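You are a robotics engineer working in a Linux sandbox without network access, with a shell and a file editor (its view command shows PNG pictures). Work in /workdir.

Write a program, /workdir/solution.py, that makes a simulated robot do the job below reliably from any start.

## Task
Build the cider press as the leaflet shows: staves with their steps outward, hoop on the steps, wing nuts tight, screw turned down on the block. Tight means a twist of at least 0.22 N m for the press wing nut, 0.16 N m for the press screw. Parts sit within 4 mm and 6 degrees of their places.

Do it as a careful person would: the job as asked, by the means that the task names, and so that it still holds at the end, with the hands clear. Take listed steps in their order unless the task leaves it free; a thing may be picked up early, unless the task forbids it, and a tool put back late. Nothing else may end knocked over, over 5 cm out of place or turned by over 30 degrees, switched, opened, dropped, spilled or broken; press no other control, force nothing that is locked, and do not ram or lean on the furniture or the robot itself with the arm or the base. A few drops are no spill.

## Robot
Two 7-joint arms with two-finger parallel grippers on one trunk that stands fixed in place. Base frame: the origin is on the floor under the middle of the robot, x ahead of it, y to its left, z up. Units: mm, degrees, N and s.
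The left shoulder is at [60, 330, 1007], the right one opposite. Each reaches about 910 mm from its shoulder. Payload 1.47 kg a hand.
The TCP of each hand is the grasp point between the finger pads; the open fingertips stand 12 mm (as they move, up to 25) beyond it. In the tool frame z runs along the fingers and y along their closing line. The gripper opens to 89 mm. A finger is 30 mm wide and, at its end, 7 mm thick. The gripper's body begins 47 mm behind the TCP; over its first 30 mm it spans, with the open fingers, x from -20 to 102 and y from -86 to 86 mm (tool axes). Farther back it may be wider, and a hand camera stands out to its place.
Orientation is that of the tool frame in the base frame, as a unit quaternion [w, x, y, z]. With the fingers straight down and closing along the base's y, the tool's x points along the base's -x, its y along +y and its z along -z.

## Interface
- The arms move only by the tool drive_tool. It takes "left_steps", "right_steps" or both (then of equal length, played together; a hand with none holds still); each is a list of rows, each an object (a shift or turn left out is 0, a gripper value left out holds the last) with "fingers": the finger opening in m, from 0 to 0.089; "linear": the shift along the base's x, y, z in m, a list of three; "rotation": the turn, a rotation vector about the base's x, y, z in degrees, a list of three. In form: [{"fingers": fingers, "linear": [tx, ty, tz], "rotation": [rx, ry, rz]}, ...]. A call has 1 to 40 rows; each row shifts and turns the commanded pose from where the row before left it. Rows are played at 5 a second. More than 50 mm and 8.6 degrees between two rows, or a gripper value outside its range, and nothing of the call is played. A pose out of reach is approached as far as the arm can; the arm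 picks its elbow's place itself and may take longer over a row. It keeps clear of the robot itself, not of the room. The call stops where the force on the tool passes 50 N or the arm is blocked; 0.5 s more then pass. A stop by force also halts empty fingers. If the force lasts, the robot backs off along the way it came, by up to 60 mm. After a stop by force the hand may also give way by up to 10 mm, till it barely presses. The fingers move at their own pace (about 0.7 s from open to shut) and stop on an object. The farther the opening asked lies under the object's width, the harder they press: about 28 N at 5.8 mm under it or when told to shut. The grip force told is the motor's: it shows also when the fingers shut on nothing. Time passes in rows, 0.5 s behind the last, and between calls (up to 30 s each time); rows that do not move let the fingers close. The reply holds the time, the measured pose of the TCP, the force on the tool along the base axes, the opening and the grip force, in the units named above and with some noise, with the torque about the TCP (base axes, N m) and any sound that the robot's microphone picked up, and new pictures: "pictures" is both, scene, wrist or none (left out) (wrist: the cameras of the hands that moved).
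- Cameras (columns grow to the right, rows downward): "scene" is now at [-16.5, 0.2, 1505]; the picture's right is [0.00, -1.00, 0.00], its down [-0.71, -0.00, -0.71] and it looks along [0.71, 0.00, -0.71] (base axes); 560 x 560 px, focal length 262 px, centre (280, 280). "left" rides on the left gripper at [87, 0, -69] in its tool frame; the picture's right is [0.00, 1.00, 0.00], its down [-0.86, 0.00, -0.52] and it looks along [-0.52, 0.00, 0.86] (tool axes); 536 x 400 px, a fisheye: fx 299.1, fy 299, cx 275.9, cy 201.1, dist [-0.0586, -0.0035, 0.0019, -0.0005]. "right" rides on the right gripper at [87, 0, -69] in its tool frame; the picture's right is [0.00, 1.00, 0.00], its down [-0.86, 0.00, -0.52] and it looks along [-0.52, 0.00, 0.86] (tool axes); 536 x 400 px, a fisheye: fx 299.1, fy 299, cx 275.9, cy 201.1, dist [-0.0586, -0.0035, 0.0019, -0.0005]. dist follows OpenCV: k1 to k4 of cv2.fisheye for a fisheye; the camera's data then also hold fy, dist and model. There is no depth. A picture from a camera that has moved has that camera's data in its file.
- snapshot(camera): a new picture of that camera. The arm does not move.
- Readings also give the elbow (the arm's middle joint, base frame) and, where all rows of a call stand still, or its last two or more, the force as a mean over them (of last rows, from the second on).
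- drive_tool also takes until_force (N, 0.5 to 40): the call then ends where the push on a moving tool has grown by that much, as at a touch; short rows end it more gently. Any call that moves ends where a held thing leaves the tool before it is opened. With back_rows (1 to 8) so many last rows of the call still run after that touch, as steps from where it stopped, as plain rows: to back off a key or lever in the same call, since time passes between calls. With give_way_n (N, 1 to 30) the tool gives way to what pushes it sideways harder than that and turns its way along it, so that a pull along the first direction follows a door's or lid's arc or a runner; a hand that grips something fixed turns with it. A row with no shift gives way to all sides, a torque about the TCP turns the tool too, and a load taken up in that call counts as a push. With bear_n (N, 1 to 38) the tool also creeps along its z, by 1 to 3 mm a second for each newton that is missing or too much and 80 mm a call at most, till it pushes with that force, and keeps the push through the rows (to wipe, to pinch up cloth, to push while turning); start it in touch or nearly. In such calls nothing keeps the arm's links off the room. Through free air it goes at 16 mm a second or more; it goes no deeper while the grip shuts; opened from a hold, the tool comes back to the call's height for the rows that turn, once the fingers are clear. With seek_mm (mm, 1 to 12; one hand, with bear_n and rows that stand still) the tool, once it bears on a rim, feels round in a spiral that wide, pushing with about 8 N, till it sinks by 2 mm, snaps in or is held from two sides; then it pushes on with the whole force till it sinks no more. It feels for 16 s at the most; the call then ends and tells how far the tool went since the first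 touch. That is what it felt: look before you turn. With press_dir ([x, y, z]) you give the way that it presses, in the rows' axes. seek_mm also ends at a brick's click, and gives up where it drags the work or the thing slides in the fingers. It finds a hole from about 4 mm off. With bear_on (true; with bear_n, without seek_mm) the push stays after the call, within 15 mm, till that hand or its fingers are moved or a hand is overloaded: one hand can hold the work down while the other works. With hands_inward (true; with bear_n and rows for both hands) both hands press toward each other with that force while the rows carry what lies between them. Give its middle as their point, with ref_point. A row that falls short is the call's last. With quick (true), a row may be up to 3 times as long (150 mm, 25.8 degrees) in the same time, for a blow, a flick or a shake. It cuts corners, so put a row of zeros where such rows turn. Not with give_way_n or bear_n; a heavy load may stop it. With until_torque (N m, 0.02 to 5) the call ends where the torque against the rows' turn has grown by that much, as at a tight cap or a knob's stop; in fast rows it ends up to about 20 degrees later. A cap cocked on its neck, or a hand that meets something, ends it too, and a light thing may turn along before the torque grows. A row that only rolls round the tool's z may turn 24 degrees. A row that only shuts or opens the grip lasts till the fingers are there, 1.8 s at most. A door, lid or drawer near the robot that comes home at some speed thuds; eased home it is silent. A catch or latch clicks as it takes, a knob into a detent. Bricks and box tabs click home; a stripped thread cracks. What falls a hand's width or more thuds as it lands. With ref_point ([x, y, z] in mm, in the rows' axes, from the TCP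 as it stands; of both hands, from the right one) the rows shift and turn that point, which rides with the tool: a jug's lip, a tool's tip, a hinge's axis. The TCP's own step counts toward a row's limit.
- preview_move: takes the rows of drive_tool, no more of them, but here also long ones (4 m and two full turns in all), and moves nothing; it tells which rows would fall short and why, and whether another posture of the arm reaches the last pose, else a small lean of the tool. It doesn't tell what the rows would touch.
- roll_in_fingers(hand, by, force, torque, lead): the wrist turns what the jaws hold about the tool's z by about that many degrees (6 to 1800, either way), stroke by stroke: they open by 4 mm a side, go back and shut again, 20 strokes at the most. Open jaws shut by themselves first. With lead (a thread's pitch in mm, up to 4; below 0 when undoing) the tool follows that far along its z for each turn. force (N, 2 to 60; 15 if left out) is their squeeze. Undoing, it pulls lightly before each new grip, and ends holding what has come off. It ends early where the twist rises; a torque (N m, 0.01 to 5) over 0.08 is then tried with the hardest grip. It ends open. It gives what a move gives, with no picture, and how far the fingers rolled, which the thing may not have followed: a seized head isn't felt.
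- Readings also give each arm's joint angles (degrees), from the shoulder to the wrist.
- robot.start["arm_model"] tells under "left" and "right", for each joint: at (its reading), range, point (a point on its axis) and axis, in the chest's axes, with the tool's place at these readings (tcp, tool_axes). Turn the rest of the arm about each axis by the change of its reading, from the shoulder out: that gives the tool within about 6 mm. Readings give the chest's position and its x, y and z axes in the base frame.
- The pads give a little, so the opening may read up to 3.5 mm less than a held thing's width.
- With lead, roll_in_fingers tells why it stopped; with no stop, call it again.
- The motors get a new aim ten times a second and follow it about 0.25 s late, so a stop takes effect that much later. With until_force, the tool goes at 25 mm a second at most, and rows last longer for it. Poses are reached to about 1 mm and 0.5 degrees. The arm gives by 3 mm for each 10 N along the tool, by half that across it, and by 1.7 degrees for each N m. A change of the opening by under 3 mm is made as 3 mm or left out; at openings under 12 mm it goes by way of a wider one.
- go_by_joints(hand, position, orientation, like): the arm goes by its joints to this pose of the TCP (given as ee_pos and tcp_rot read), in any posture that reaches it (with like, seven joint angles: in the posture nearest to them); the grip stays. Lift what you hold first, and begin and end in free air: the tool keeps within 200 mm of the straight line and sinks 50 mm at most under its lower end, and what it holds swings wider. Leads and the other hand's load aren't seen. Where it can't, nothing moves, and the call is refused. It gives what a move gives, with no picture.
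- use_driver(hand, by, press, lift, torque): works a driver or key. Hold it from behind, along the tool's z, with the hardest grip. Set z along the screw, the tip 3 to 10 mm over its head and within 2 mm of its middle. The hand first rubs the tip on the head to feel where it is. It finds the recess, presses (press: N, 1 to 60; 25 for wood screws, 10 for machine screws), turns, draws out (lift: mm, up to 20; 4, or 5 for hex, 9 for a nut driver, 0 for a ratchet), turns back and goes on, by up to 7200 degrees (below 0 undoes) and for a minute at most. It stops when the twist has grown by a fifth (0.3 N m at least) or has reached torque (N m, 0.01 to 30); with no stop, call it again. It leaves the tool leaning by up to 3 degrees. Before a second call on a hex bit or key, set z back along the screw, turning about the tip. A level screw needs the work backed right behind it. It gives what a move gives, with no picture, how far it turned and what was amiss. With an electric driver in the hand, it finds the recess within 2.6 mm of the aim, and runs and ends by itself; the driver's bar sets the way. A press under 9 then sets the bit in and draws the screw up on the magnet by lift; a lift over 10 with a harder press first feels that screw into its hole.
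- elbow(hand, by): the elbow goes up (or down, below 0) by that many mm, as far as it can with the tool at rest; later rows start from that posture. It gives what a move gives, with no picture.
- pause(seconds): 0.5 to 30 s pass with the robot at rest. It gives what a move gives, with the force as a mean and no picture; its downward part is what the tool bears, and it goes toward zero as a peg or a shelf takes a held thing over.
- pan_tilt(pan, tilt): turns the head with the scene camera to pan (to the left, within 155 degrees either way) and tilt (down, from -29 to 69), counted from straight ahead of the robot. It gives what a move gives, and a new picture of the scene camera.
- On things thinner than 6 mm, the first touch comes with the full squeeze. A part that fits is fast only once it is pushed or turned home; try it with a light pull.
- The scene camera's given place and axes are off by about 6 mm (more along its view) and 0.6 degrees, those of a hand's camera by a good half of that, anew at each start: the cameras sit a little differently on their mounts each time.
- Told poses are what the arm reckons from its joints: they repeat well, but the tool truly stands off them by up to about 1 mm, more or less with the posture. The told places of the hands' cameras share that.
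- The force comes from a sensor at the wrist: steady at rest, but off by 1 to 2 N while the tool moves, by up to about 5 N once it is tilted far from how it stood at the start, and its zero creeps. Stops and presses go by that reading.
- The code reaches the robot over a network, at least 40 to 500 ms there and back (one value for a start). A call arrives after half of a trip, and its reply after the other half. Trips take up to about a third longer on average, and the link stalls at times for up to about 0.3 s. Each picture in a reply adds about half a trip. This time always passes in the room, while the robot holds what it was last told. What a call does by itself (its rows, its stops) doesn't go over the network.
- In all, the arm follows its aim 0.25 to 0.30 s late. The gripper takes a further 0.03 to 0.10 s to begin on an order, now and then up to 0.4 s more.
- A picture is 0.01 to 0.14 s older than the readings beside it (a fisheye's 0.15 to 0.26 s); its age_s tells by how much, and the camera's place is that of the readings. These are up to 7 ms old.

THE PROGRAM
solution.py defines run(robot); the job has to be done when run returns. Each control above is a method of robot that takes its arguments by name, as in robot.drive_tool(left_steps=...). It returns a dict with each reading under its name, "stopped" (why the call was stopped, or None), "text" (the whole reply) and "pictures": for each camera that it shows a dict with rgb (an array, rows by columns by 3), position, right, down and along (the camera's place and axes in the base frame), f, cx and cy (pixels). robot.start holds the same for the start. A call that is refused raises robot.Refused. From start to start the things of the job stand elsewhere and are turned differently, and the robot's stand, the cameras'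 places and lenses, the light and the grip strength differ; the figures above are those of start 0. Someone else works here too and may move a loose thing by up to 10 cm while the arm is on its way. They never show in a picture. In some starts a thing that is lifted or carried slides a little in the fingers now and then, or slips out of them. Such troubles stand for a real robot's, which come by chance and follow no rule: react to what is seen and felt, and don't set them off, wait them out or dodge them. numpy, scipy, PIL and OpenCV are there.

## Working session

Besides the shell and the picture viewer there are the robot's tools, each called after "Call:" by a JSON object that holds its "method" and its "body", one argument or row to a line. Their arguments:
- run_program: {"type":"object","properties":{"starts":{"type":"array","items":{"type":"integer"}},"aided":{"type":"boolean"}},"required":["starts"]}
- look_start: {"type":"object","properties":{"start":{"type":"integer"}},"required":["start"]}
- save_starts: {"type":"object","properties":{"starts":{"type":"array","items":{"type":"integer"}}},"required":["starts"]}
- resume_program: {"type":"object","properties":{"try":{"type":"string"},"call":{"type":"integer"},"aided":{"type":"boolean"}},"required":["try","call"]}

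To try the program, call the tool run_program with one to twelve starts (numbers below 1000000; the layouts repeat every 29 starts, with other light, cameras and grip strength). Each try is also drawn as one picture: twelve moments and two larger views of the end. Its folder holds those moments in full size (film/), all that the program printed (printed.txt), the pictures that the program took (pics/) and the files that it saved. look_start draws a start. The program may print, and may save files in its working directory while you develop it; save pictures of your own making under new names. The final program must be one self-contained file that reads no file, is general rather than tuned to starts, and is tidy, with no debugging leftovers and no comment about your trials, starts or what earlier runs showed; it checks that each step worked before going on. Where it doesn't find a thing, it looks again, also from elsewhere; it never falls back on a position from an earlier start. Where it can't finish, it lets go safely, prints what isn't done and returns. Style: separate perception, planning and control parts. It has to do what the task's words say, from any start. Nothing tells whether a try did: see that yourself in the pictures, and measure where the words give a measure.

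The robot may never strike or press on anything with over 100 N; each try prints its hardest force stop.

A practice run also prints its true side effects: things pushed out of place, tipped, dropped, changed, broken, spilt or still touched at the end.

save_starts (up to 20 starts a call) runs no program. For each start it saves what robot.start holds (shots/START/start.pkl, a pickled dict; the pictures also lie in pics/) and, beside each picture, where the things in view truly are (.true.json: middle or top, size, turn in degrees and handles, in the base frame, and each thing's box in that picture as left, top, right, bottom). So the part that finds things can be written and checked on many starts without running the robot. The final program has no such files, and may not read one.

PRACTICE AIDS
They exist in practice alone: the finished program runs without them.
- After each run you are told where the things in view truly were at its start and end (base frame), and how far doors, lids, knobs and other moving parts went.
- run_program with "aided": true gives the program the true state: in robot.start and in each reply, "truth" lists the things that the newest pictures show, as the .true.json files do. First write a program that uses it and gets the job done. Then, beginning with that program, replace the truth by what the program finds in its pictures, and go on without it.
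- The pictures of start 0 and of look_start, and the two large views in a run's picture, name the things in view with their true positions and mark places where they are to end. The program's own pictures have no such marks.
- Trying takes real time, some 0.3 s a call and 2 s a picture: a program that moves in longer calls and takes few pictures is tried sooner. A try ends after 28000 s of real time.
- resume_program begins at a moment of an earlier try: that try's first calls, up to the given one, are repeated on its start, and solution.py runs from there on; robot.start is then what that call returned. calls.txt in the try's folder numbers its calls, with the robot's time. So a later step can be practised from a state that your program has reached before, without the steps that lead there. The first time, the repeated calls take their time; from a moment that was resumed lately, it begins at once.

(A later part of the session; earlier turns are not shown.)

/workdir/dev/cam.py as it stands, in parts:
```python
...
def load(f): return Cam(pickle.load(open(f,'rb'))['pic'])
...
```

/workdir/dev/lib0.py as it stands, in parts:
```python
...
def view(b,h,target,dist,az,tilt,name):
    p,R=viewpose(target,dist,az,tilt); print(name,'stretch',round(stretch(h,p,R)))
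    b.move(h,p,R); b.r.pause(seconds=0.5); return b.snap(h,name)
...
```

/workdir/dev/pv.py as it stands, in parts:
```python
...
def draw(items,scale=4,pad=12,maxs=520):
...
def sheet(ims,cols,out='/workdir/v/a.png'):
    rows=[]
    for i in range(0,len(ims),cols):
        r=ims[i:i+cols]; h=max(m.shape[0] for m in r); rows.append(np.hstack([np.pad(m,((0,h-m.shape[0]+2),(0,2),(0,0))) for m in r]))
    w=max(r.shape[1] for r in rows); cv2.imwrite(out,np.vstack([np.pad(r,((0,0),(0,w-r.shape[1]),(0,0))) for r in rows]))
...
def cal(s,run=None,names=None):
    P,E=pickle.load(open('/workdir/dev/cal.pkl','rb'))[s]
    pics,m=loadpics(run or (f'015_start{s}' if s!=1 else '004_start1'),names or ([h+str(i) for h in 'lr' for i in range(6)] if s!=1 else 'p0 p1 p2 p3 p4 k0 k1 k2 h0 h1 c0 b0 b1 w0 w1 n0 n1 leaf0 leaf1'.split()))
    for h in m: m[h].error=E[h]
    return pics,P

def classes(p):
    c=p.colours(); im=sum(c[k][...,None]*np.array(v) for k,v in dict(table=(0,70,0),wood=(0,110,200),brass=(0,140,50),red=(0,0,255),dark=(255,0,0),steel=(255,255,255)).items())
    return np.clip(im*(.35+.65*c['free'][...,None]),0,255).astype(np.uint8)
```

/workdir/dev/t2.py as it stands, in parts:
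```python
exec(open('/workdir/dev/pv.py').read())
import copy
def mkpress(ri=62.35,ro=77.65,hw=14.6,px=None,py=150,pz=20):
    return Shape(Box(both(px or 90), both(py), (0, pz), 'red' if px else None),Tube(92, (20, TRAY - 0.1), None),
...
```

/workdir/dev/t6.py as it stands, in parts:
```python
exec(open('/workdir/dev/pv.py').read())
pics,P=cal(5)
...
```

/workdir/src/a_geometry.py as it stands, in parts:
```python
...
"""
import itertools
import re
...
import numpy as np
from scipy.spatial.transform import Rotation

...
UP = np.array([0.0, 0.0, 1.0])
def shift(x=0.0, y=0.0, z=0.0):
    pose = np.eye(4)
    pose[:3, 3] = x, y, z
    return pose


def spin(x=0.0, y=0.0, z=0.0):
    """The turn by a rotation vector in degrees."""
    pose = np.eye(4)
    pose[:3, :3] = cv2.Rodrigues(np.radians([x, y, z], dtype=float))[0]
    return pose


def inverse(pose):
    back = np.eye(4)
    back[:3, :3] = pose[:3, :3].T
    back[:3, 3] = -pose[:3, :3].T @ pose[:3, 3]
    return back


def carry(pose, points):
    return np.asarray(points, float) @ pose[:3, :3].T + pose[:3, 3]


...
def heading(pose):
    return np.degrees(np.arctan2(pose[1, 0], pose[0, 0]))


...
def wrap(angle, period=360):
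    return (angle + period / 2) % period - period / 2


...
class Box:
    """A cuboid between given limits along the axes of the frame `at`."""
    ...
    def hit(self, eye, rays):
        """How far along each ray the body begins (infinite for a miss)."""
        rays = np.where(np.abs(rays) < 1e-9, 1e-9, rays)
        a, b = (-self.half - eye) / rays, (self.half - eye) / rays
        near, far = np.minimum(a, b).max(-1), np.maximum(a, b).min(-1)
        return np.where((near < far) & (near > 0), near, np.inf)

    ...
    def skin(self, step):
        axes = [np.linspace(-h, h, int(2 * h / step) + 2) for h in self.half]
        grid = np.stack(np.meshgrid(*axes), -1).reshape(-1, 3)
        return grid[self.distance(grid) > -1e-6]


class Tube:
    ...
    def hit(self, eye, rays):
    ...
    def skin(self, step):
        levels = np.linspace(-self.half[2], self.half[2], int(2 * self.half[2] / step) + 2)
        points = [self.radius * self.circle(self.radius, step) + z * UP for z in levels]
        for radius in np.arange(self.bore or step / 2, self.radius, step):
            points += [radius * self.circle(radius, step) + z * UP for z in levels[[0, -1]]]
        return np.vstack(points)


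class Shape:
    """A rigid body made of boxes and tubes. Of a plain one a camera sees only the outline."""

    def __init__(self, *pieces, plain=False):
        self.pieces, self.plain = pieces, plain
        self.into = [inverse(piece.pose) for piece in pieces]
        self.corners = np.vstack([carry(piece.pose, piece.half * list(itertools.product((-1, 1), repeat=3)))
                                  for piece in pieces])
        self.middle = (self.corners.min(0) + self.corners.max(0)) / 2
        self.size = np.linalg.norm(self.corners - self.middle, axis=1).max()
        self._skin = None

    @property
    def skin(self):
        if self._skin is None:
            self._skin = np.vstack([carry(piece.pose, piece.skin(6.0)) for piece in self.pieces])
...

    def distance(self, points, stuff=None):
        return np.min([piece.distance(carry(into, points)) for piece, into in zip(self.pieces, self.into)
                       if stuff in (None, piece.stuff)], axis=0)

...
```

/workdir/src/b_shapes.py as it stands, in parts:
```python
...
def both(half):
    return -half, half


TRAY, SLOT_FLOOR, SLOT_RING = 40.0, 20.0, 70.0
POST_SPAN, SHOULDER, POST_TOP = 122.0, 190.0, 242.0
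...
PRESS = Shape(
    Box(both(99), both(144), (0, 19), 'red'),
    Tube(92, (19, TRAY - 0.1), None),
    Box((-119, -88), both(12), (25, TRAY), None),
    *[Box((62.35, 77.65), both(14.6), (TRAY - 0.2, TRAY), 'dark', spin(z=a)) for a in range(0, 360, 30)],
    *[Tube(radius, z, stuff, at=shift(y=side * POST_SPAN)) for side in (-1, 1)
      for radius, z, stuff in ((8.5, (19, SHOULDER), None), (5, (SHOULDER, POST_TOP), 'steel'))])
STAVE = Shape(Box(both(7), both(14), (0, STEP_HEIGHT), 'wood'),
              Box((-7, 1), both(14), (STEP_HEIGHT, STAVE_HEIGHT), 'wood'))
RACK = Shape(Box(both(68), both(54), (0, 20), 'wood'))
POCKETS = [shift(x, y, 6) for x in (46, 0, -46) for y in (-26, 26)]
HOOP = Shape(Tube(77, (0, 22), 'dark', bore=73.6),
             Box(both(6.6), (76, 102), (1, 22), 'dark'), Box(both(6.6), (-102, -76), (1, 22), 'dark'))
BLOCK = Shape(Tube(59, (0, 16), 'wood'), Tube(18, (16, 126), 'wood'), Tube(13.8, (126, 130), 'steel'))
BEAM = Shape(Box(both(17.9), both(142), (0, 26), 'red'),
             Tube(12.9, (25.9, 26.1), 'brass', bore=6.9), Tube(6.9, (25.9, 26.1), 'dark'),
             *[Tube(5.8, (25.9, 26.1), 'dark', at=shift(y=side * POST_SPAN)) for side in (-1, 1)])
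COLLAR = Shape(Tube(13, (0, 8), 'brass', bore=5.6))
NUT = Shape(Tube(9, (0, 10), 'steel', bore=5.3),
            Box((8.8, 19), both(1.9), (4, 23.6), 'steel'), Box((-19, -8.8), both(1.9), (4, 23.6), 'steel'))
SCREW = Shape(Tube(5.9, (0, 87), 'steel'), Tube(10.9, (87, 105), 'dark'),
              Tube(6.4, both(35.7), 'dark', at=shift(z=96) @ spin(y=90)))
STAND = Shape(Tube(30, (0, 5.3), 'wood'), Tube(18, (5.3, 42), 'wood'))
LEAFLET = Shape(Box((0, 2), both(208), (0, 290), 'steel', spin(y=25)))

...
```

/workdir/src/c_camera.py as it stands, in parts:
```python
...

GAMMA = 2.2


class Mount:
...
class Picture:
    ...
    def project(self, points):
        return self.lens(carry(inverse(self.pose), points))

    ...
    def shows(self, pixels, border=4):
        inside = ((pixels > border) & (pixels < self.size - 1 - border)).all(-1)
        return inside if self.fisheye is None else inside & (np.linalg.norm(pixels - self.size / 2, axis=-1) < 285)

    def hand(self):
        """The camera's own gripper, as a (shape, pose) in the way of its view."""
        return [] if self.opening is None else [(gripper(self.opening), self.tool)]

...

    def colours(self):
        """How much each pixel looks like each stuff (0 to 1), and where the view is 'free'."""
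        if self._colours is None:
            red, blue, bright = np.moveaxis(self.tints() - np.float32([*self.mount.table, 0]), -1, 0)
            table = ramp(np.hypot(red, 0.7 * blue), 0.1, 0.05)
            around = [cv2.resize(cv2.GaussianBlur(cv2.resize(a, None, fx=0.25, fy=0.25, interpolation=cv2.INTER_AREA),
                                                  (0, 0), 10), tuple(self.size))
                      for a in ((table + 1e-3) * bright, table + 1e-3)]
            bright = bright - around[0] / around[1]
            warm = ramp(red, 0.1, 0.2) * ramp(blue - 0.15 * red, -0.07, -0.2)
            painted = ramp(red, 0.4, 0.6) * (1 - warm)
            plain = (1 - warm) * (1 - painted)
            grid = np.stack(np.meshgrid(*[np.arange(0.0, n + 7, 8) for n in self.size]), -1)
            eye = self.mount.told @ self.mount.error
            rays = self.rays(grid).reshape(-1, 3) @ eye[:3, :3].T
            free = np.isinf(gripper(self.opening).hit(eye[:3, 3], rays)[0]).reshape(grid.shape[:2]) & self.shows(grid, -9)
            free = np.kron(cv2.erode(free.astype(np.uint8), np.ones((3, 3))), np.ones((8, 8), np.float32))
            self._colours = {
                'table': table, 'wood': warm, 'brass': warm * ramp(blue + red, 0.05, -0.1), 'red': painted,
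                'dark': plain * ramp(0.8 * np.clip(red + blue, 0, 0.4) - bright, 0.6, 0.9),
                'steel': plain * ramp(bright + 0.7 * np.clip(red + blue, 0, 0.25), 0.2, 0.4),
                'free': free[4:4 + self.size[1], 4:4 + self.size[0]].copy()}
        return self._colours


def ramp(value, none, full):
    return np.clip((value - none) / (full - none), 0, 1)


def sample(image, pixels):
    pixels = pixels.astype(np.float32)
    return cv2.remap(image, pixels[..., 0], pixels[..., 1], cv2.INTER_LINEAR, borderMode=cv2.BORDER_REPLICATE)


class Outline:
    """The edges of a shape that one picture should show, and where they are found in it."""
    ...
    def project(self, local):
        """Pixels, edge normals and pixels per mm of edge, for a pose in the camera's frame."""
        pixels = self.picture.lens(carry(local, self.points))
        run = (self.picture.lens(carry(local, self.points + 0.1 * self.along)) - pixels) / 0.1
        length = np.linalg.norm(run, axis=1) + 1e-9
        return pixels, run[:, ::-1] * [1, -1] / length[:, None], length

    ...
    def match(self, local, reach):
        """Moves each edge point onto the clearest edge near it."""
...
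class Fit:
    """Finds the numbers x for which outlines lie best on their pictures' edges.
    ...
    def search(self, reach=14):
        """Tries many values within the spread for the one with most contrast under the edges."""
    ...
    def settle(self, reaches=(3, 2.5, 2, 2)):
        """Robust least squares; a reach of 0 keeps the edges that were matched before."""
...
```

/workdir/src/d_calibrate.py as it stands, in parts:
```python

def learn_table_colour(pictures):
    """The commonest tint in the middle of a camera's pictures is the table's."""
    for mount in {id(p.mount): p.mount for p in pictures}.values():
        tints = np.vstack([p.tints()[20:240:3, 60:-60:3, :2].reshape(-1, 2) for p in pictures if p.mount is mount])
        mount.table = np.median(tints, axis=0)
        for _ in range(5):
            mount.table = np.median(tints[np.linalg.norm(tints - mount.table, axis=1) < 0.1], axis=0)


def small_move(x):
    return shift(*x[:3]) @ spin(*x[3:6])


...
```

View /workdir/v/a.png

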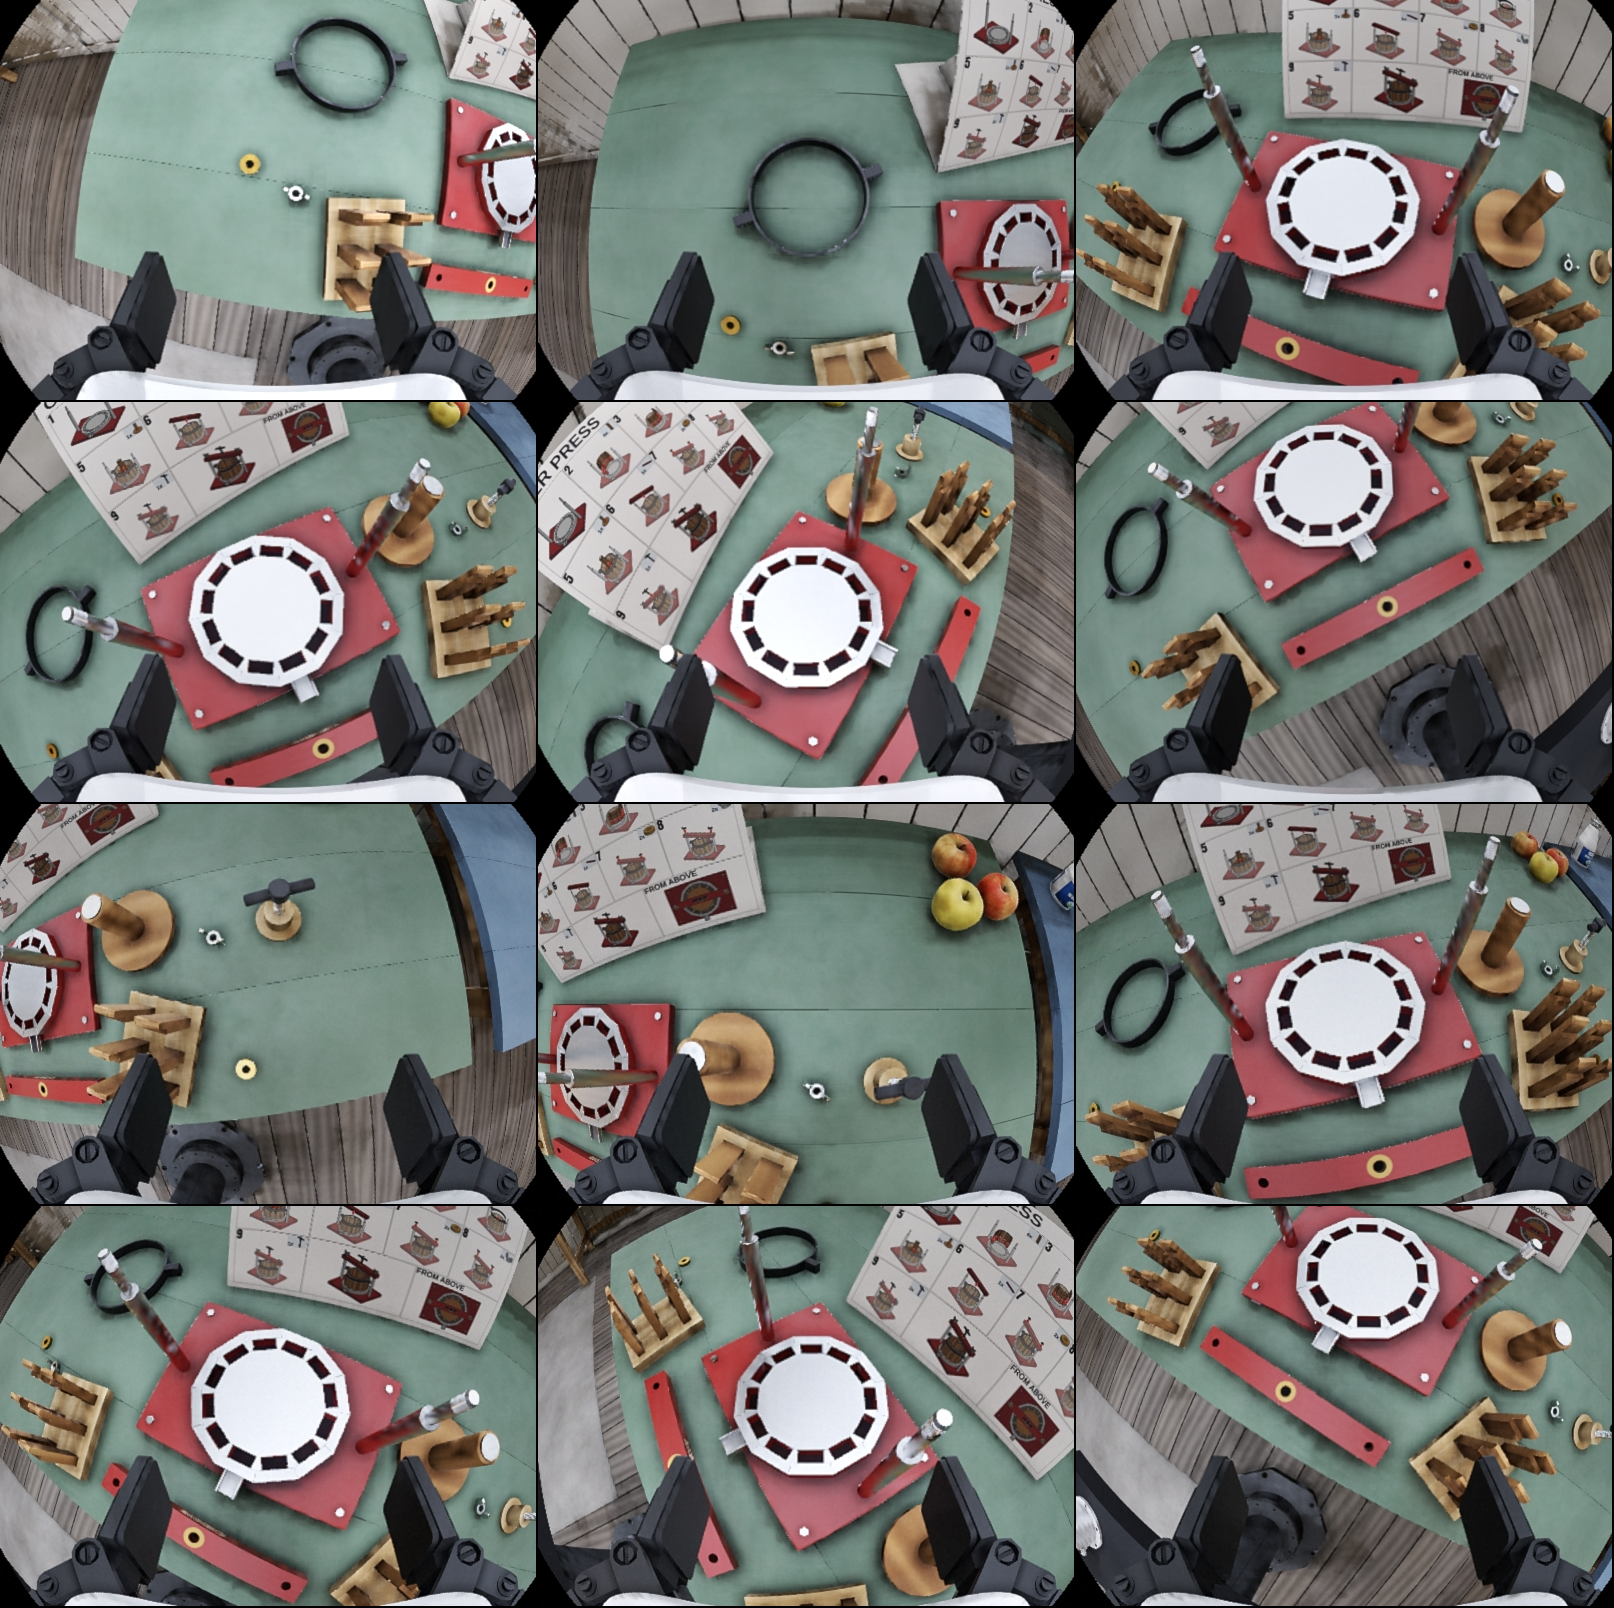

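```bash
cd /workdir && python3 - <<'E'
import re
s=open('src/d_calibrate.py').read()
i=s.index('def learn_table_colour'); j=s.index('def small_move')
s=s[:i]+'''def learn_table_colour(pictures, height):
    """Most of the table top is bare, so its commonest tint is its own."""
    spots = np.array([[x, y, height] for x in np.arange(*WORK_AREA[0], 8) for y in np.arange(*WORK_AREA[1], 8)])
    for mount in {id(p.mount): p.mount for p in pictures}.values():
        views = [(p, p.project(spots)) for p in pictures if p.mount is mount]
        tints = [sample(p.tints()[..., :2], pixels[None])[0] for p, pixels in views]
        seen = [p.shows(pixels) & (sample(p.free(), pixels[None])[0] > 0.5) for p, pixels in views]
        weight = np.concatenate([(1 / np.maximum(sum(seen), 1))[shown] for shown in seen])
        tints = np.vstack([tint[shown] for tint, shown in zip(tints, seen)])
        near = np.linalg.norm(tints[::len(tints) // 200, None] - tints, axis=-1) < 0.06
        mount.table = np.median(tints[near[(near @ weight).argmax()]], axis=0)


'''+s[j:]
open('src/d_calibrate.py','w').write(s)
s=open('src/c_camera.py').read()
i=s.index('    def colours(self)'); j=s.index('def ramp')
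s=s[:i]+'''    def free(self, blockers=()):
        """Per pixel: 1 where neither the hand nor one of the blockers covers the view."""
        pace = 4
        grid = np.stack(np.meshgrid(*[np.arange(0.0, n + pace, pace) for n in self.size]), -1)
        rays = self.rays(grid).reshape(-1, 3)
        free = self.shows(grid, -2 * pace).ravel()
        for shape, pose in [*self.hand(), *blockers]:
            back = inverse(pose) @ self.pose
            free[free] = np.isinf(shape.hit(back[:3, 3], rays[free] @ back[:3, :3].T)[0])
        free = cv2.erode(free.reshape(grid.shape[:2]).astype(np.float32), np.ones((3, 3)))
        return np.kron(free, np.ones((pace, pace), np.float32))[pace // 2:, pace // 2:][:self.size[1], :self.size[0]]

    def colours(self):
        """How much each pixel looks like each stuff, from 0 to 1."""
        if self._colours is None:
            red, blue, bright = np.moveaxis(self.tints() - np.float32([*self.mount.table, 0]), -1, 0)
            table = ramp(np.hypot(red, 0.7 * blue), 0.1, 0.05)
            around = [cv2.resize(cv2.GaussianBlur(cv2.resize(a, None, fx=0.25, fy=0.25, interpolation=cv2.INTER_AREA),
                                                  (0, 0), 10), tuple(self.size))
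                      for a in ((table + 1e-3) * bright, table + 1e-3)]
            bright = bright - around[0] / around[1]
            warm = ramp(red, 0.1, 0.2) * ramp(blue - 0.15 * red, -0.07, -0.2)
            painted = ramp(red, 0.4, 0.6) * (1 - warm)
            plain = (1 - warm) * (1 - painted)
            self._colours = {
                'table': table, 'wood': warm, 'brass': warm * ramp(blue + red, 0.05, -0.1), 'red': painted,
                'dark': plain * ramp(0.8 * np.clip(red + blue, 0, 0.4) - bright, 0.6, 0.9),
                'steel': plain * ramp(bright + 0.7 * np.clip(red + blue, 0, 0.25), 0.2, 0.4)}
        return self._colours


'''+s[j:]
s=s.replace('GAMMA = 2.2\n','GAMMA = 2.2\nWORK_AREA = ((470, 1010), (-600, 600))      # the stretch of x and y that the arms can work in\n')
open('src/c_camera.py','w').write(s)
s=open('dev/pv.py').read()
s=s.replace("c['free'][...,None]","p.free()[...,None]").replace("    return pics,P\n","    learn_table_colour(list(pics.values()),740)\n    return pics,P\n")
open('dev/pv.py','w').write(s)
E
cat > dev/t5.py <<'E'
exec(open('/workdir/dev/pv.py').read())
ims=[]
for s,ks in ((0,'l0 r0 l1'),(5,'l0 r0 r3'),(8,'l0 r0 l5'),(3,'r1 l2 l4')):
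    t=time.time(); pics,P=cal(s); print(time.time()-t); t=time.time()
    ims+=[classes(pics[k]) for k in ks.split()]; print(pics['l0'].mount.table,pics['r0'].mount.table,time.time()-t)
sheet(ims,3)
E
python3 dev/t5.py; python3 -c "
import pickle;s=pickle.load(open('/workdir/shots/0/start.pkl','rb'));print(s['arm_model']['left']['range']);print([k for k in s])"
```

```text
0.840874433517456
[-0.23 -0.02] [-0.21 -0.05] 0.13190603256225586
0.6850123405456543
[-0.19 -0.07] [-0.19 -0.07] 0.11773014068603516
0.6800119876861572
[-0.05 -0.15] [-0.11 -0.11] 0.12017941474914551
0.7879002094268799
[-0.21 -0.06] [-0.25 -0.04] 0.12064218521118164
[[-175.0, 175.0], [-116.0, 118.0], [-175.0, 175.0], [-3.0, 181.0], [-175.0, 175.0], [-95.0, 178.0], [-175.0, 175.0]]
['stopped', 'text', 'time', 'left_ee_pos', 'left_tcp_rot', 'left_contact_force', 'left_wrist_torque', 'left_grip_width', 'left_grasp_force', 'left_joint angles', 'left_elbow', 'right_ee_pos', 'right_tcp_rot', 'right_contact_force', 'right_wrist_torque', 'right_grip_width', 'right_grasp_force', 'right_joint angles', 'right_elbow', 'chest position', 'chest axes', 'head pan, tilt', 'pictures', 'arm_model']
```

View /workdir/v/a.png

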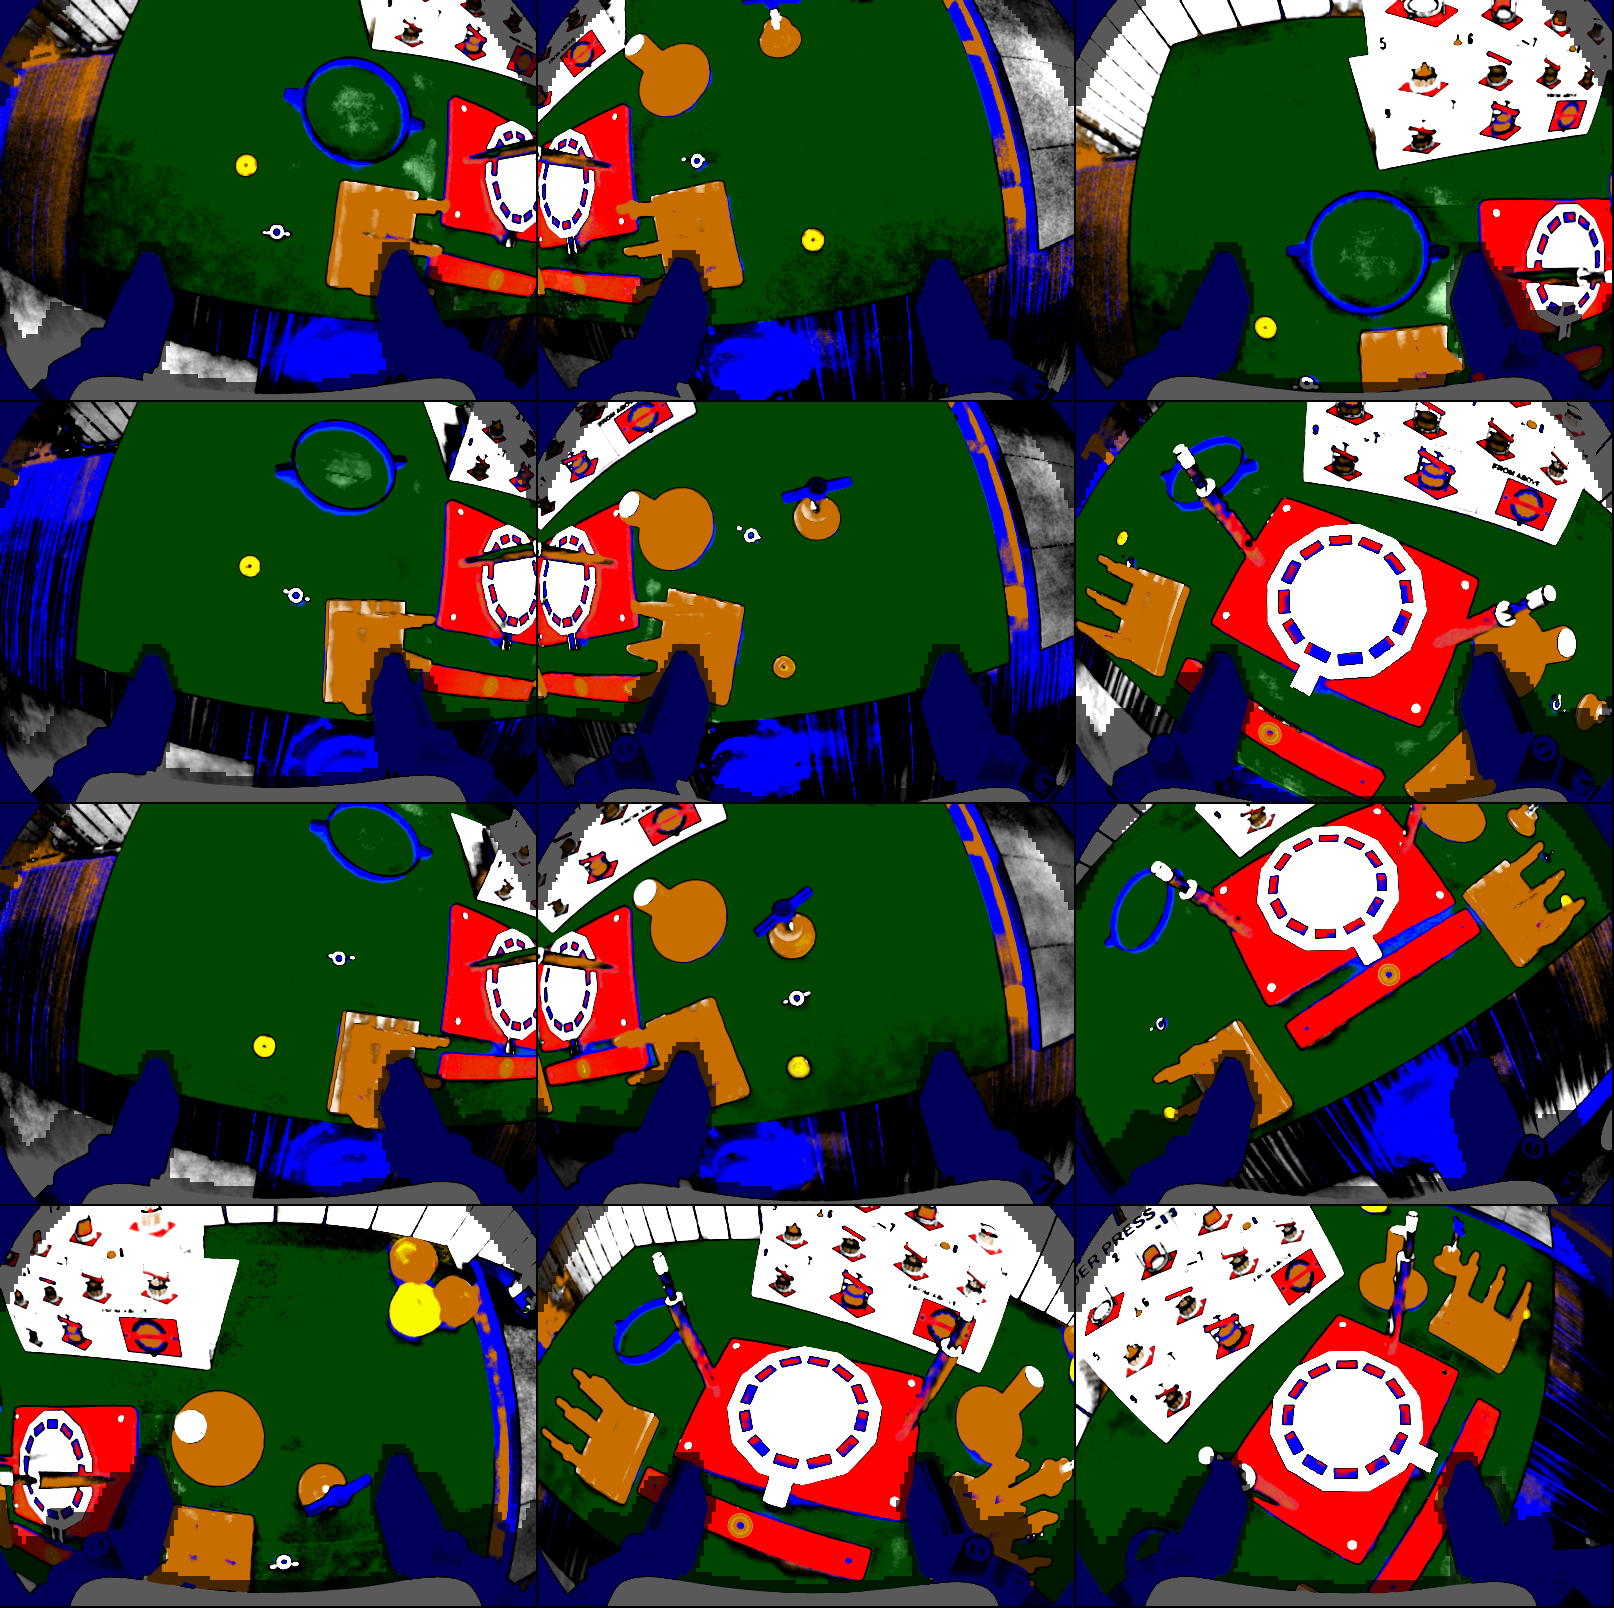

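```bash
cd /workdir && python3 - <<'E'
s=open('src/c_camera.py').read()
i=s.index("            warm = ramp(red"); j=s.index('        return self._colours')
s=s[:i]+'''            painted = ramp(red + 1.3 * blue, 0.3, 0.5) * ramp(red, 0.35, 0.55)
            warm = ramp(red, 0.1, 0.2) * ramp(blue - 0.15 * red, -0.07, -0.2) * (1 - painted)
            plain = (1 - warm) * (1 - painted)
            grey = np.clip(red + blue, 0, 0.4)
            dark = np.maximum(ramp(0.8 * grey - bright, 0.6, 0.9), ramp(grey, 0.1, 0.2) * ramp(bright, 0.1, -0.1))
            steel = np.maximum(ramp(bright + 0.7 * grey, 0.3, 0.5), 0.7 * ramp(grey, 0.1, 0.2))
            self._colours = {'table': table, 'wood': warm, 'red': painted, 'dark': plain * dark, 'steel': plain * steel,
                             'brass': warm * ramp(blue + red, 0.3, 0.0), 'print': 1 - table}
'''+s[j:]
open('src/c_camera.py','w').write(s)
s=open('src/b_shapes.py').read()
s=s.replace("LEAFLET = Shape(Box((0, 2), both(208), (0, 290), 'steel', spin(y=25)))","LEAFLET = Shape(Box((0, 2), both(208), (0, 290), 'print', spin(y=25)))")
s=s.replace("HOOP = Shape(","""FULL_RACK = Shape(*RACK.pieces, *[piece for pocket in POCKETS for piece in STAVE.placed(pocket)])
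HOOP = Shape(""")
s=s.replace("LEAFLET = Shape(","""SCREW_IN_STAND = shift(z=9)
FULL_STAND = Shape(*STAND.pieces, *SCREW.placed(SCREW_IN_STAND))
LEAFLET = Shape(""")
open('src/b_shapes.py','w').write(s)
s=open('src/a_geometry.py').read()
s=s.replace("import itertools","import copy\nimport itertools")
s=s.replace('''    def distance(self, points, stuff=None):''','''    def placed(self, pose):
        """The pieces, set at a pose, to build a larger shape from."""
        pieces = [copy.copy(piece) for piece in self.pieces]
        for piece in pieces:
            piece.pose = pose @ piece.pose
        return pieces

    def distance(self, points, stuff=None):''')
open('src/a_geometry.py','w').write(s)
E
cat > src/e_search.py <<'E'


# ======================================================================================
# Perception: finding things
# ======================================================================================

def agreement(pictures, shape, pose, blockers):
    """How well the pictures show the shape's colours where it would be, from 0 to 1."""
    points = carry(pose, shape.skin[::1 + len(shape.skin) // 400])
    values = [np.zeros(1)]
    for picture in pictures:
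        pixels, eye = picture.project(points), picture.pose[:3, 3]
        rays = (points - eye) / np.linalg.norm(points - eye, axis=1, keepdims=True)
        hits = [other.hit(carry(inverse(at), eye), rays @ at[:3, :3])
                for other, at in [(shape, pose), *picture.hand(), *blockers]]
        depth, stuff = hits[0]
        shown = picture.shows(pixels) & (depth <= np.min([hit[0] for hit in hits], axis=0))
        values += [sample(image, pixels[None])[0][shown & (stuff == name)] for name, image in picture.colours().items()]
    return np.concatenate(values).mean()


class Sighting:
    """A shape's pose, improved from a guess by fitting its edges to pictures.

    The spread tells how far off the guess may be: three shifts and three turns along `axes`.
    """

    def __init__(self, pictures, shape, guess, spread, blockers, axes=np.eye(4)):
        axes = shift(*carry(guess, shape.middle) - axes[:3, 3]) @ axes
        spread, self.pose = np.array(spread, float), guess
        backs = [inverse(picture.pose) @ axes for picture in pictures]
        near = min(np.linalg.norm(back[:3, 3]) for back in backs)
        reach = np.clip(2.5 * 300 / near * (spread[:3].max() + np.radians(spread[3:].max()) * shape.size), 4, 40)
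        for first in (True, False):
            start = inverse(axes) @ self.pose
            outlines = [Outline(picture, shape, self.pose, [*picture.hand(), *blockers]) for picture in pictures]
            fit = Fit(outlines, lambda x: [back @ small_move(x) @ start for back in backs], spread)
            fit.search(round(reach)).settle() if first else fit.settle((2, 2))
            self.pose = axes @ small_move(fit.x) @ start
        self.support, self.count, self.error = fit.support, fit.count, fit.error
        self.agreement = agreement(pictures, shape, self.pose, blockers)
        self.quality = self.support * self.agreement * min(1, self.count / 20)


def probes(shape, rest, cell):
    """Points that tell a resting shape from what is round it: rows of x, y, z and weight for each stuff."""
    half = np.ceil((shape.size + np.linalg.norm(carry(rest, shape.middle)[:2])) / cell) + 6
    side = np.arange(-half, half + 1) * cell
    spots = np.stack(np.meshgrid(side, side, [0.0]), -1).reshape(-1, 3)
    sky = 1e5 * UP
    depth, stuff = shape.hit(carry(inverse(rest), sky), (spots - sky) / sky[2] @ rest[:3, :3])
    inside = np.isfinite(depth)
    spots[inside, 2] = 10 * np.round((sky[2] - depth[inside]) / 10)
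    away = cv2.distanceTransform(np.uint8(~inside).reshape(len(side), -1), cv2.DIST_L2, 3).ravel()
    band = (away > 1) & (away < 4.5)
    names = [name for name in sorted(set(stuff[inside]) - {None})]
    share = {name: np.mean(stuff[inside] == name) for name in names}
    found = {name: np.column_stack([spots, (stuff == name) / inside.sum()])[inside & (stuff == name)] for name in names}
    main = max(share, key=share.get)
    found[main] = np.vstack([found[main], np.column_stack([spots, band / -band.sum()])[band]])
    return found


def overhead(pictures, masks, grid, stuff):
    """How much each of the points in a grid looks like a stuff; near and steep views count most."""
    total, weights = 0.0, 1e-3
    for picture, mask in zip(pictures, masks):
        pixels, line = picture.project(grid), picture.pose[:3, 3] - grid
        weight = sample(mask, pixels) * picture.shows(pixels) * (300 * line[..., 2] / (line ** 2).sum(-1)) ** 4
        total, weights = total + weight * sample(picture.colours()[stuff], pixels), weights + weight
    return np.float32(total / weights)


def proposals(pictures, shape, rest, area, blockers, count):
    """The likeliest poses for a shape that lies as in `rest`, but anywhere in the area and turned any way."""
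    cell = np.clip(shape.size / 25, 1.5, 5)
    marks = probes(shape, shift(z=-rest[2, 3]) @ rest, cell)
    half = int(max(np.linalg.norm(rows[:, :2], axis=1).max() for rows in marks.values()) / cell) + 2
    xs, ys = (np.arange(low - half * cell, high + half * cell, cell) for low, high in area)
    grid = np.stack(np.meshgrid(xs, ys, [rest[2, 3]], indexing='ij'), -1)[:, :, 0]
    masks = [picture.free(blockers) for picture in pictures]
    layers = [(overhead(pictures, masks, grid + z * UP, stuff), rows[rows[:, 2] == z])
              for stuff, rows in marks.items() for z in np.unique(rows[:, 2])
              if np.abs(rows[rows[:, 2] == z, 3]).sum() > 0.03]
    turns = np.arange(0, shape.period, 7.5)
    scores = np.zeros((len(turns), len(xs) - 2 * half, len(ys) - 2 * half), np.float32)
    for score, turn in zip(scores, turns):
        for image, rows in layers:
            kernel = np.zeros((2 * half + 1, 2 * half + 1), np.float32)
            at = np.rint(carry(spin(z=turn), rows[:, :3]) / cell).astype(int) + half
            np.add.at(kernel, (at[:, 0], at[:, 1]), rows[:, 3])
            score += cv2.matchTemplate(image, kernel, cv2.TM_CCORR)
    found = []
    for _ in range(count):
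        k, i, j = np.unravel_index(scores.argmax(), scores.shape)
        found.append((scores[k, i, j], shift(xs[i + half], ys[j + half]) @ spin(z=turns[k]) @ rest))
        alike = np.abs(wrap(turns - turns[k], shape.period)) < 25
        scores[alike, max(i - 4, 0):i + 5, max(j - 4, 0):j + 5] = -1
    return found
E
python3 - <<'E'
s=open('/workdir/src/a_geometry.py').read()
s=s.replace('''    """A rigid body made of boxes and tubes. Of a plain one a camera sees only the outline."""

    def __init__(self, *pieces, plain=False):
        self.pieces, self.plain = pieces, plain''','''    """A rigid body made of boxes and tubes.

    Of a plain one a camera sees only the outline. A turn about z by the period leaves it as it was.
    """

    def __init__(self, *pieces, plain=False, period=360):
        self.pieces, self.plain, self.period = pieces, plain, period''')
open('/workdir/src/a_geometry.py','w').write(s)
s=open('/workdir/src/b_shapes.py').read()
s=s.replace("(5, (SHOULDER, POST_TOP), 'steel'))])","(5, (SHOULDER, POST_TOP), 'steel'))], period=180)")
s=s.replace("(-102, -76), (1, 22), 'dark'))","(-102, -76), (1, 22), 'dark'), period=180)")
s=s.replace("(126, 130), 'steel'))","(126, 130), 'steel'), period=ROUND)")
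s=s.replace("for side in (-1, 1)])\nCOLLAR","for side in (-1, 1)], period=180)\nCOLLAR")
s=s.replace("bore=5.6))","bore=5.6), period=ROUND)")
s=s.replace("(4, 23.6), 'steel'))","(4, 23.6), 'steel'),\n            period=180)")
s=s.replace("spin(y=90)))","spin(y=90)), period=180)")
s=s.replace("(5.3, 42), 'wood'))","(5.3, 42), 'wood'), period=ROUND)")
s=s.replace("SCREW.placed(SCREW_IN_STAND))","SCREW.placed(SCREW_IN_STAND), period=180)")
s=s.replace("TRAY, SLOT_FLOOR,","ROUND = 1       # the period of a shape that is alike all round\nTRAY, SLOT_FLOOR,")
open('/workdir/src/b_shapes.py','w').write(s)
E
cat > dev/t7.py <<'E'
exec(open('/workdir/dev/pv.py').read())
for s in map(int,sys.argv[1:]):
    pics,P=cal(s); ps=list(pics.values()); bl=[]; tr=ps[0].truth; print('start',s)
    for name,S,n,k in (('press',PRESS,1,2),('leaf',LEAFLET,1,2),('rack',FULL_RACK,2,4),('block',BLOCK,1,2),('beam',BEAM,1,2),('hoop',HOOP,1,3),('screw',FULL_STAND,1,3),('collar',COLLAR,2,2),('nut',NUT,2,3)):
        for i in range(n):
            t=time.time(); pr=proposals(ps,S,shift(z=P[2,3]),WORK_AREA,bl,k); t1=time.time()
            sg=[Sighting(ps,S,g,[4,4,.3,.01,.01,4],bl) for _,g in pr]
            print(' ',name,'%.1f+%.1fs'%(t1-t,time.time()-t1),' | '.join('%.2f (%.0f %.0f %.0f) s%.2f a%.2f'%(sc,*g.pose[:2,3],heading(g.pose),g.support,g.agreement) for (sc,_),g in zip(pr,sg)))
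            bl.append((S,max(sg,key=lambda g:g.quality).pose))
E
python3 dev/t7.py 5 8
```

```text
start 5
  press 0.7+1.7s 0.28 (745 10 0) s0.82 a0.70 | 0.15 (481 26 -3) s0.31 a0.48
  leaf 4.5+0.7s 0.59 (998 -0 169) s0.17 a0.95 | 0.58 (988 -54 -177) s0.19 a0.95
  rack 0.9+2.9s 0.81 (606 -233 158) s0.68 a0.92 | 0.80 (606 -233 -22) s0.59 a0.92 | 0.77 (595 267 -172) s0.74 a0.89 | 0.75 (595 267 8) s0.61 a0.88
  rack 0.9+3.1s 0.81 (606 -233 158) s0.68 a0.92 | 0.80 (606 -233 -22) s0.59 a0.92 | 0.66 (786 -215 -160) s0.11 a0.55 | 0.65 (786 -222 16) s0.10 a0.56
  block 0.8+0.4s 0.83 (775 -220 2) s0.74 a0.94 | 0.47 (994 -569 1) s0.24 a0.64
  beam 0.9+0.8s 0.72 (562 21 -3) s0.86 a0.77 | 0.58 (561 -4 -3) s0.46 a0.64
  hoop 0.7+0.9s 0.67 (854 333 20) s0.75 a0.83 | 0.46 (854 333 121) s0.63 a0.70 | 0.44 (854 333 90) s0.62 a0.68
  screw 1.2+0.7s 0.73 (748 -420 97) s0.77 a0.83 | 0.59 (748 -420 121) s0.65 a0.75 | 0.58 (748 -420 59) s0.63 a0.72
  collar 1.6+0.3s 0.79 (681 439 -0) s0.84 a0.85 | 0.62 (562 -345 -0) s0.93 a0.81
  collar 1.5+0.2s 0.79 (681 439 -0) s0.84 a0.85 | 0.44 (983 -524 0) s0.27 a0.88
  nut 2.1+0.5s 0.60 (654 373 81) s0.78 a0.48 | 0.59 (738 -332 54) s0.72 a0.36 | 0.53 (1005 6 145) s0.31 a0.96
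  nut 2.2+0.5s 0.59 (738 -332 54) s0.72 a0.36 | 0.53 (1005 6 145) s0.31 a0.96 | 0.49 (895 143 57) s0.26 a0.62
start 8
  press 0.7+1.8s 0.23 (744 10 0) s0.86 a0.69 | 0.16 (668 11 -1) s0.13 a0.35
  leaf 4.5+0.7s 0.56 (989 -100 -175) s0.21 a0.99 | 0.56 (964 -97 -169) s0.19 a0.96
  rack 0.9+2.9s 0.76 (595 -225 -170) s0.71 a0.93 | 0.75 (581 256 -178) s0.71 a0.89 | 0.73 (595 -225 10) s0.57 a0.89 | 0.71 (581 256 2) s0.59 a0.85
  rack 0.9+2.9s 0.75 (581 256 -178) s0.71 a0.89 | 0.71 (581 256 2) s0.59 a0.85 | 0.63 (791 -244 -165) s0.09 a0.54 | 0.63 (787 -250 89) s0.10 a0.59
  block 0.8+0.4s 0.78 (788 -242 2) s0.77 a0.95 | 0.48 (1013 -553 0) s0.24 a0.65
  beam 0.9+0.8s 0.74 (602 2 3) s0.85 a0.77 | 0.60 (601 15 3) s0.44 a0.68
  hoop 0.7+0.9s 0.65 (921 297 3) s0.72 a0.76 | 0.46 (921 297 85) s0.60 a0.64 | 0.44 (921 297 133) s0.61 a0.65
  screw 1.2+0.7s 0.68 (733 -386 121) s0.78 a0.82 | 0.57 (733 -385 19) s0.61 a0.69 | 0.57 (733 -385 91) s0.64 a0.75
  collar 1.5+0.3s 0.81 (584 408 -0) s0.94 a0.81 | 0.68 (562 -364 -0) s0.92 a0.78
  collar 1.5+0.2s 0.68 (562 -364 -0) s0.92 a0.78 | 0.43 (978 -521 -0) s0.30 a0.84
  nut 2.2+0.5s 0.61 (649 -378 100) s0.72 a0.40 | 0.57 (714 331 96) s0.70 a0.40 | 0.52 (882 91 55) s0.22 a0.61
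  nut 2.1+0.5s 0.57 (714 331 96) s0.70 a0.40 | 0.52 (882 91 55) s0.22 a0.61 | 0.52 (992 -77 100) s0.23 a0.86
```

```bash
cd /workdir && python3 - <<'E'
s=open('src/e_search.py').read()
s=s.replace('''    away = cv2.distanceTransform(np.uint8(~inside).reshape(len(side), -1), cv2.DIST_L2, 3).ravel()
    band = (away > 1) & (away < 4.5)
''','''    away, nearest = distance_transform_edt(~inside.reshape(len(side), -1), return_indices=True)
    spots[:, 2] = spots[:, 2].reshape(away.shape)[tuple(nearest)].ravel()
    band = (away.ravel() > 1) & (away.ravel() < 4.5)
''')
s=s.replace("    spots[inside, 2] = 10 * np.round((sky[2] - depth[inside]) / 10)","    storey = max(10, 4 * cell)\n    spots[inside, 2] = storey * np.round((sky[2] - depth[inside]) / storey)")
open('src/e_search.py','w').write(s)
s=open('src/a_geometry.py').read()
s=s.replace("from scipy.spatial","from scipy.ndimage import distance_transform_edt\nfrom scipy.spatial")
open('src/a_geometry.py','w').write(s)
E
cat > dev/t8.py <<'E'
exec(open('/workdir/dev/pv.py').read())
ims=[];G=[]
for s in (5,8,3,0):
    pics,P=cal(s); ps=list(pics.values()); bl=[(PRESS,P)]; t=time.time()
    pr=proposals(ps,LEAFLET,shift(z=P[2,3]),WORK_AREA,bl,3); print(time.time()-t)
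    sg=[Sighting(ps,LEAFLET,g,[8,8,.3,.01,.01,3],bl) for _,g in pr]
    print(' | '.join('%.2f (%.0f %.0f %.0f) s%.2f a%.2f'%(sc,*g.pose[:2,3],heading(g.pose),g.support,g.agreement) for (sc,_),g in zip(pr,sg)))
    g=max(sg,key=lambda g:g.quality); G.append([g.pose,ps,bl])
    for k in ('l1','r1','l2'):
        p=pics[k]; o=Outline(p,LEAFLET,g.pose,p.hand()+bl); L=inverse(p.pose)@g.pose; o.match(L,2); ims.append(draw([(o,L)],pad=60,maxs=400))
sheet(ims,3)
E
python3 dev/t8.py
```

```text
2.573495864868164
0.71 (936 -53 13) s0.69 a1.00 | 0.68 (936 -53 13) s0.69 a1.00 | 0.67 (923 3 13) s0.51 a0.90
2.608726739883423
0.71 (917 -107 11) s0.75 a1.00 | 0.66 (910 -73 11) s0.58 a0.94 | 0.65 (905 -43 11) s0.49 a0.89
2.650874137878418
0.72 (932 -34 -9) s0.71 a1.00 | 0.71 (927 -71 -9) s0.59 a0.95 | 0.70 (932 -33 -9) s0.71 a1.00
2.649818181991577
0.75 (935 89 12) s0.68 a1.00 | 0.70 (928 125 12) s0.58 a0.95 | 0.69 (932 85 13) s0.43 a0.97
```

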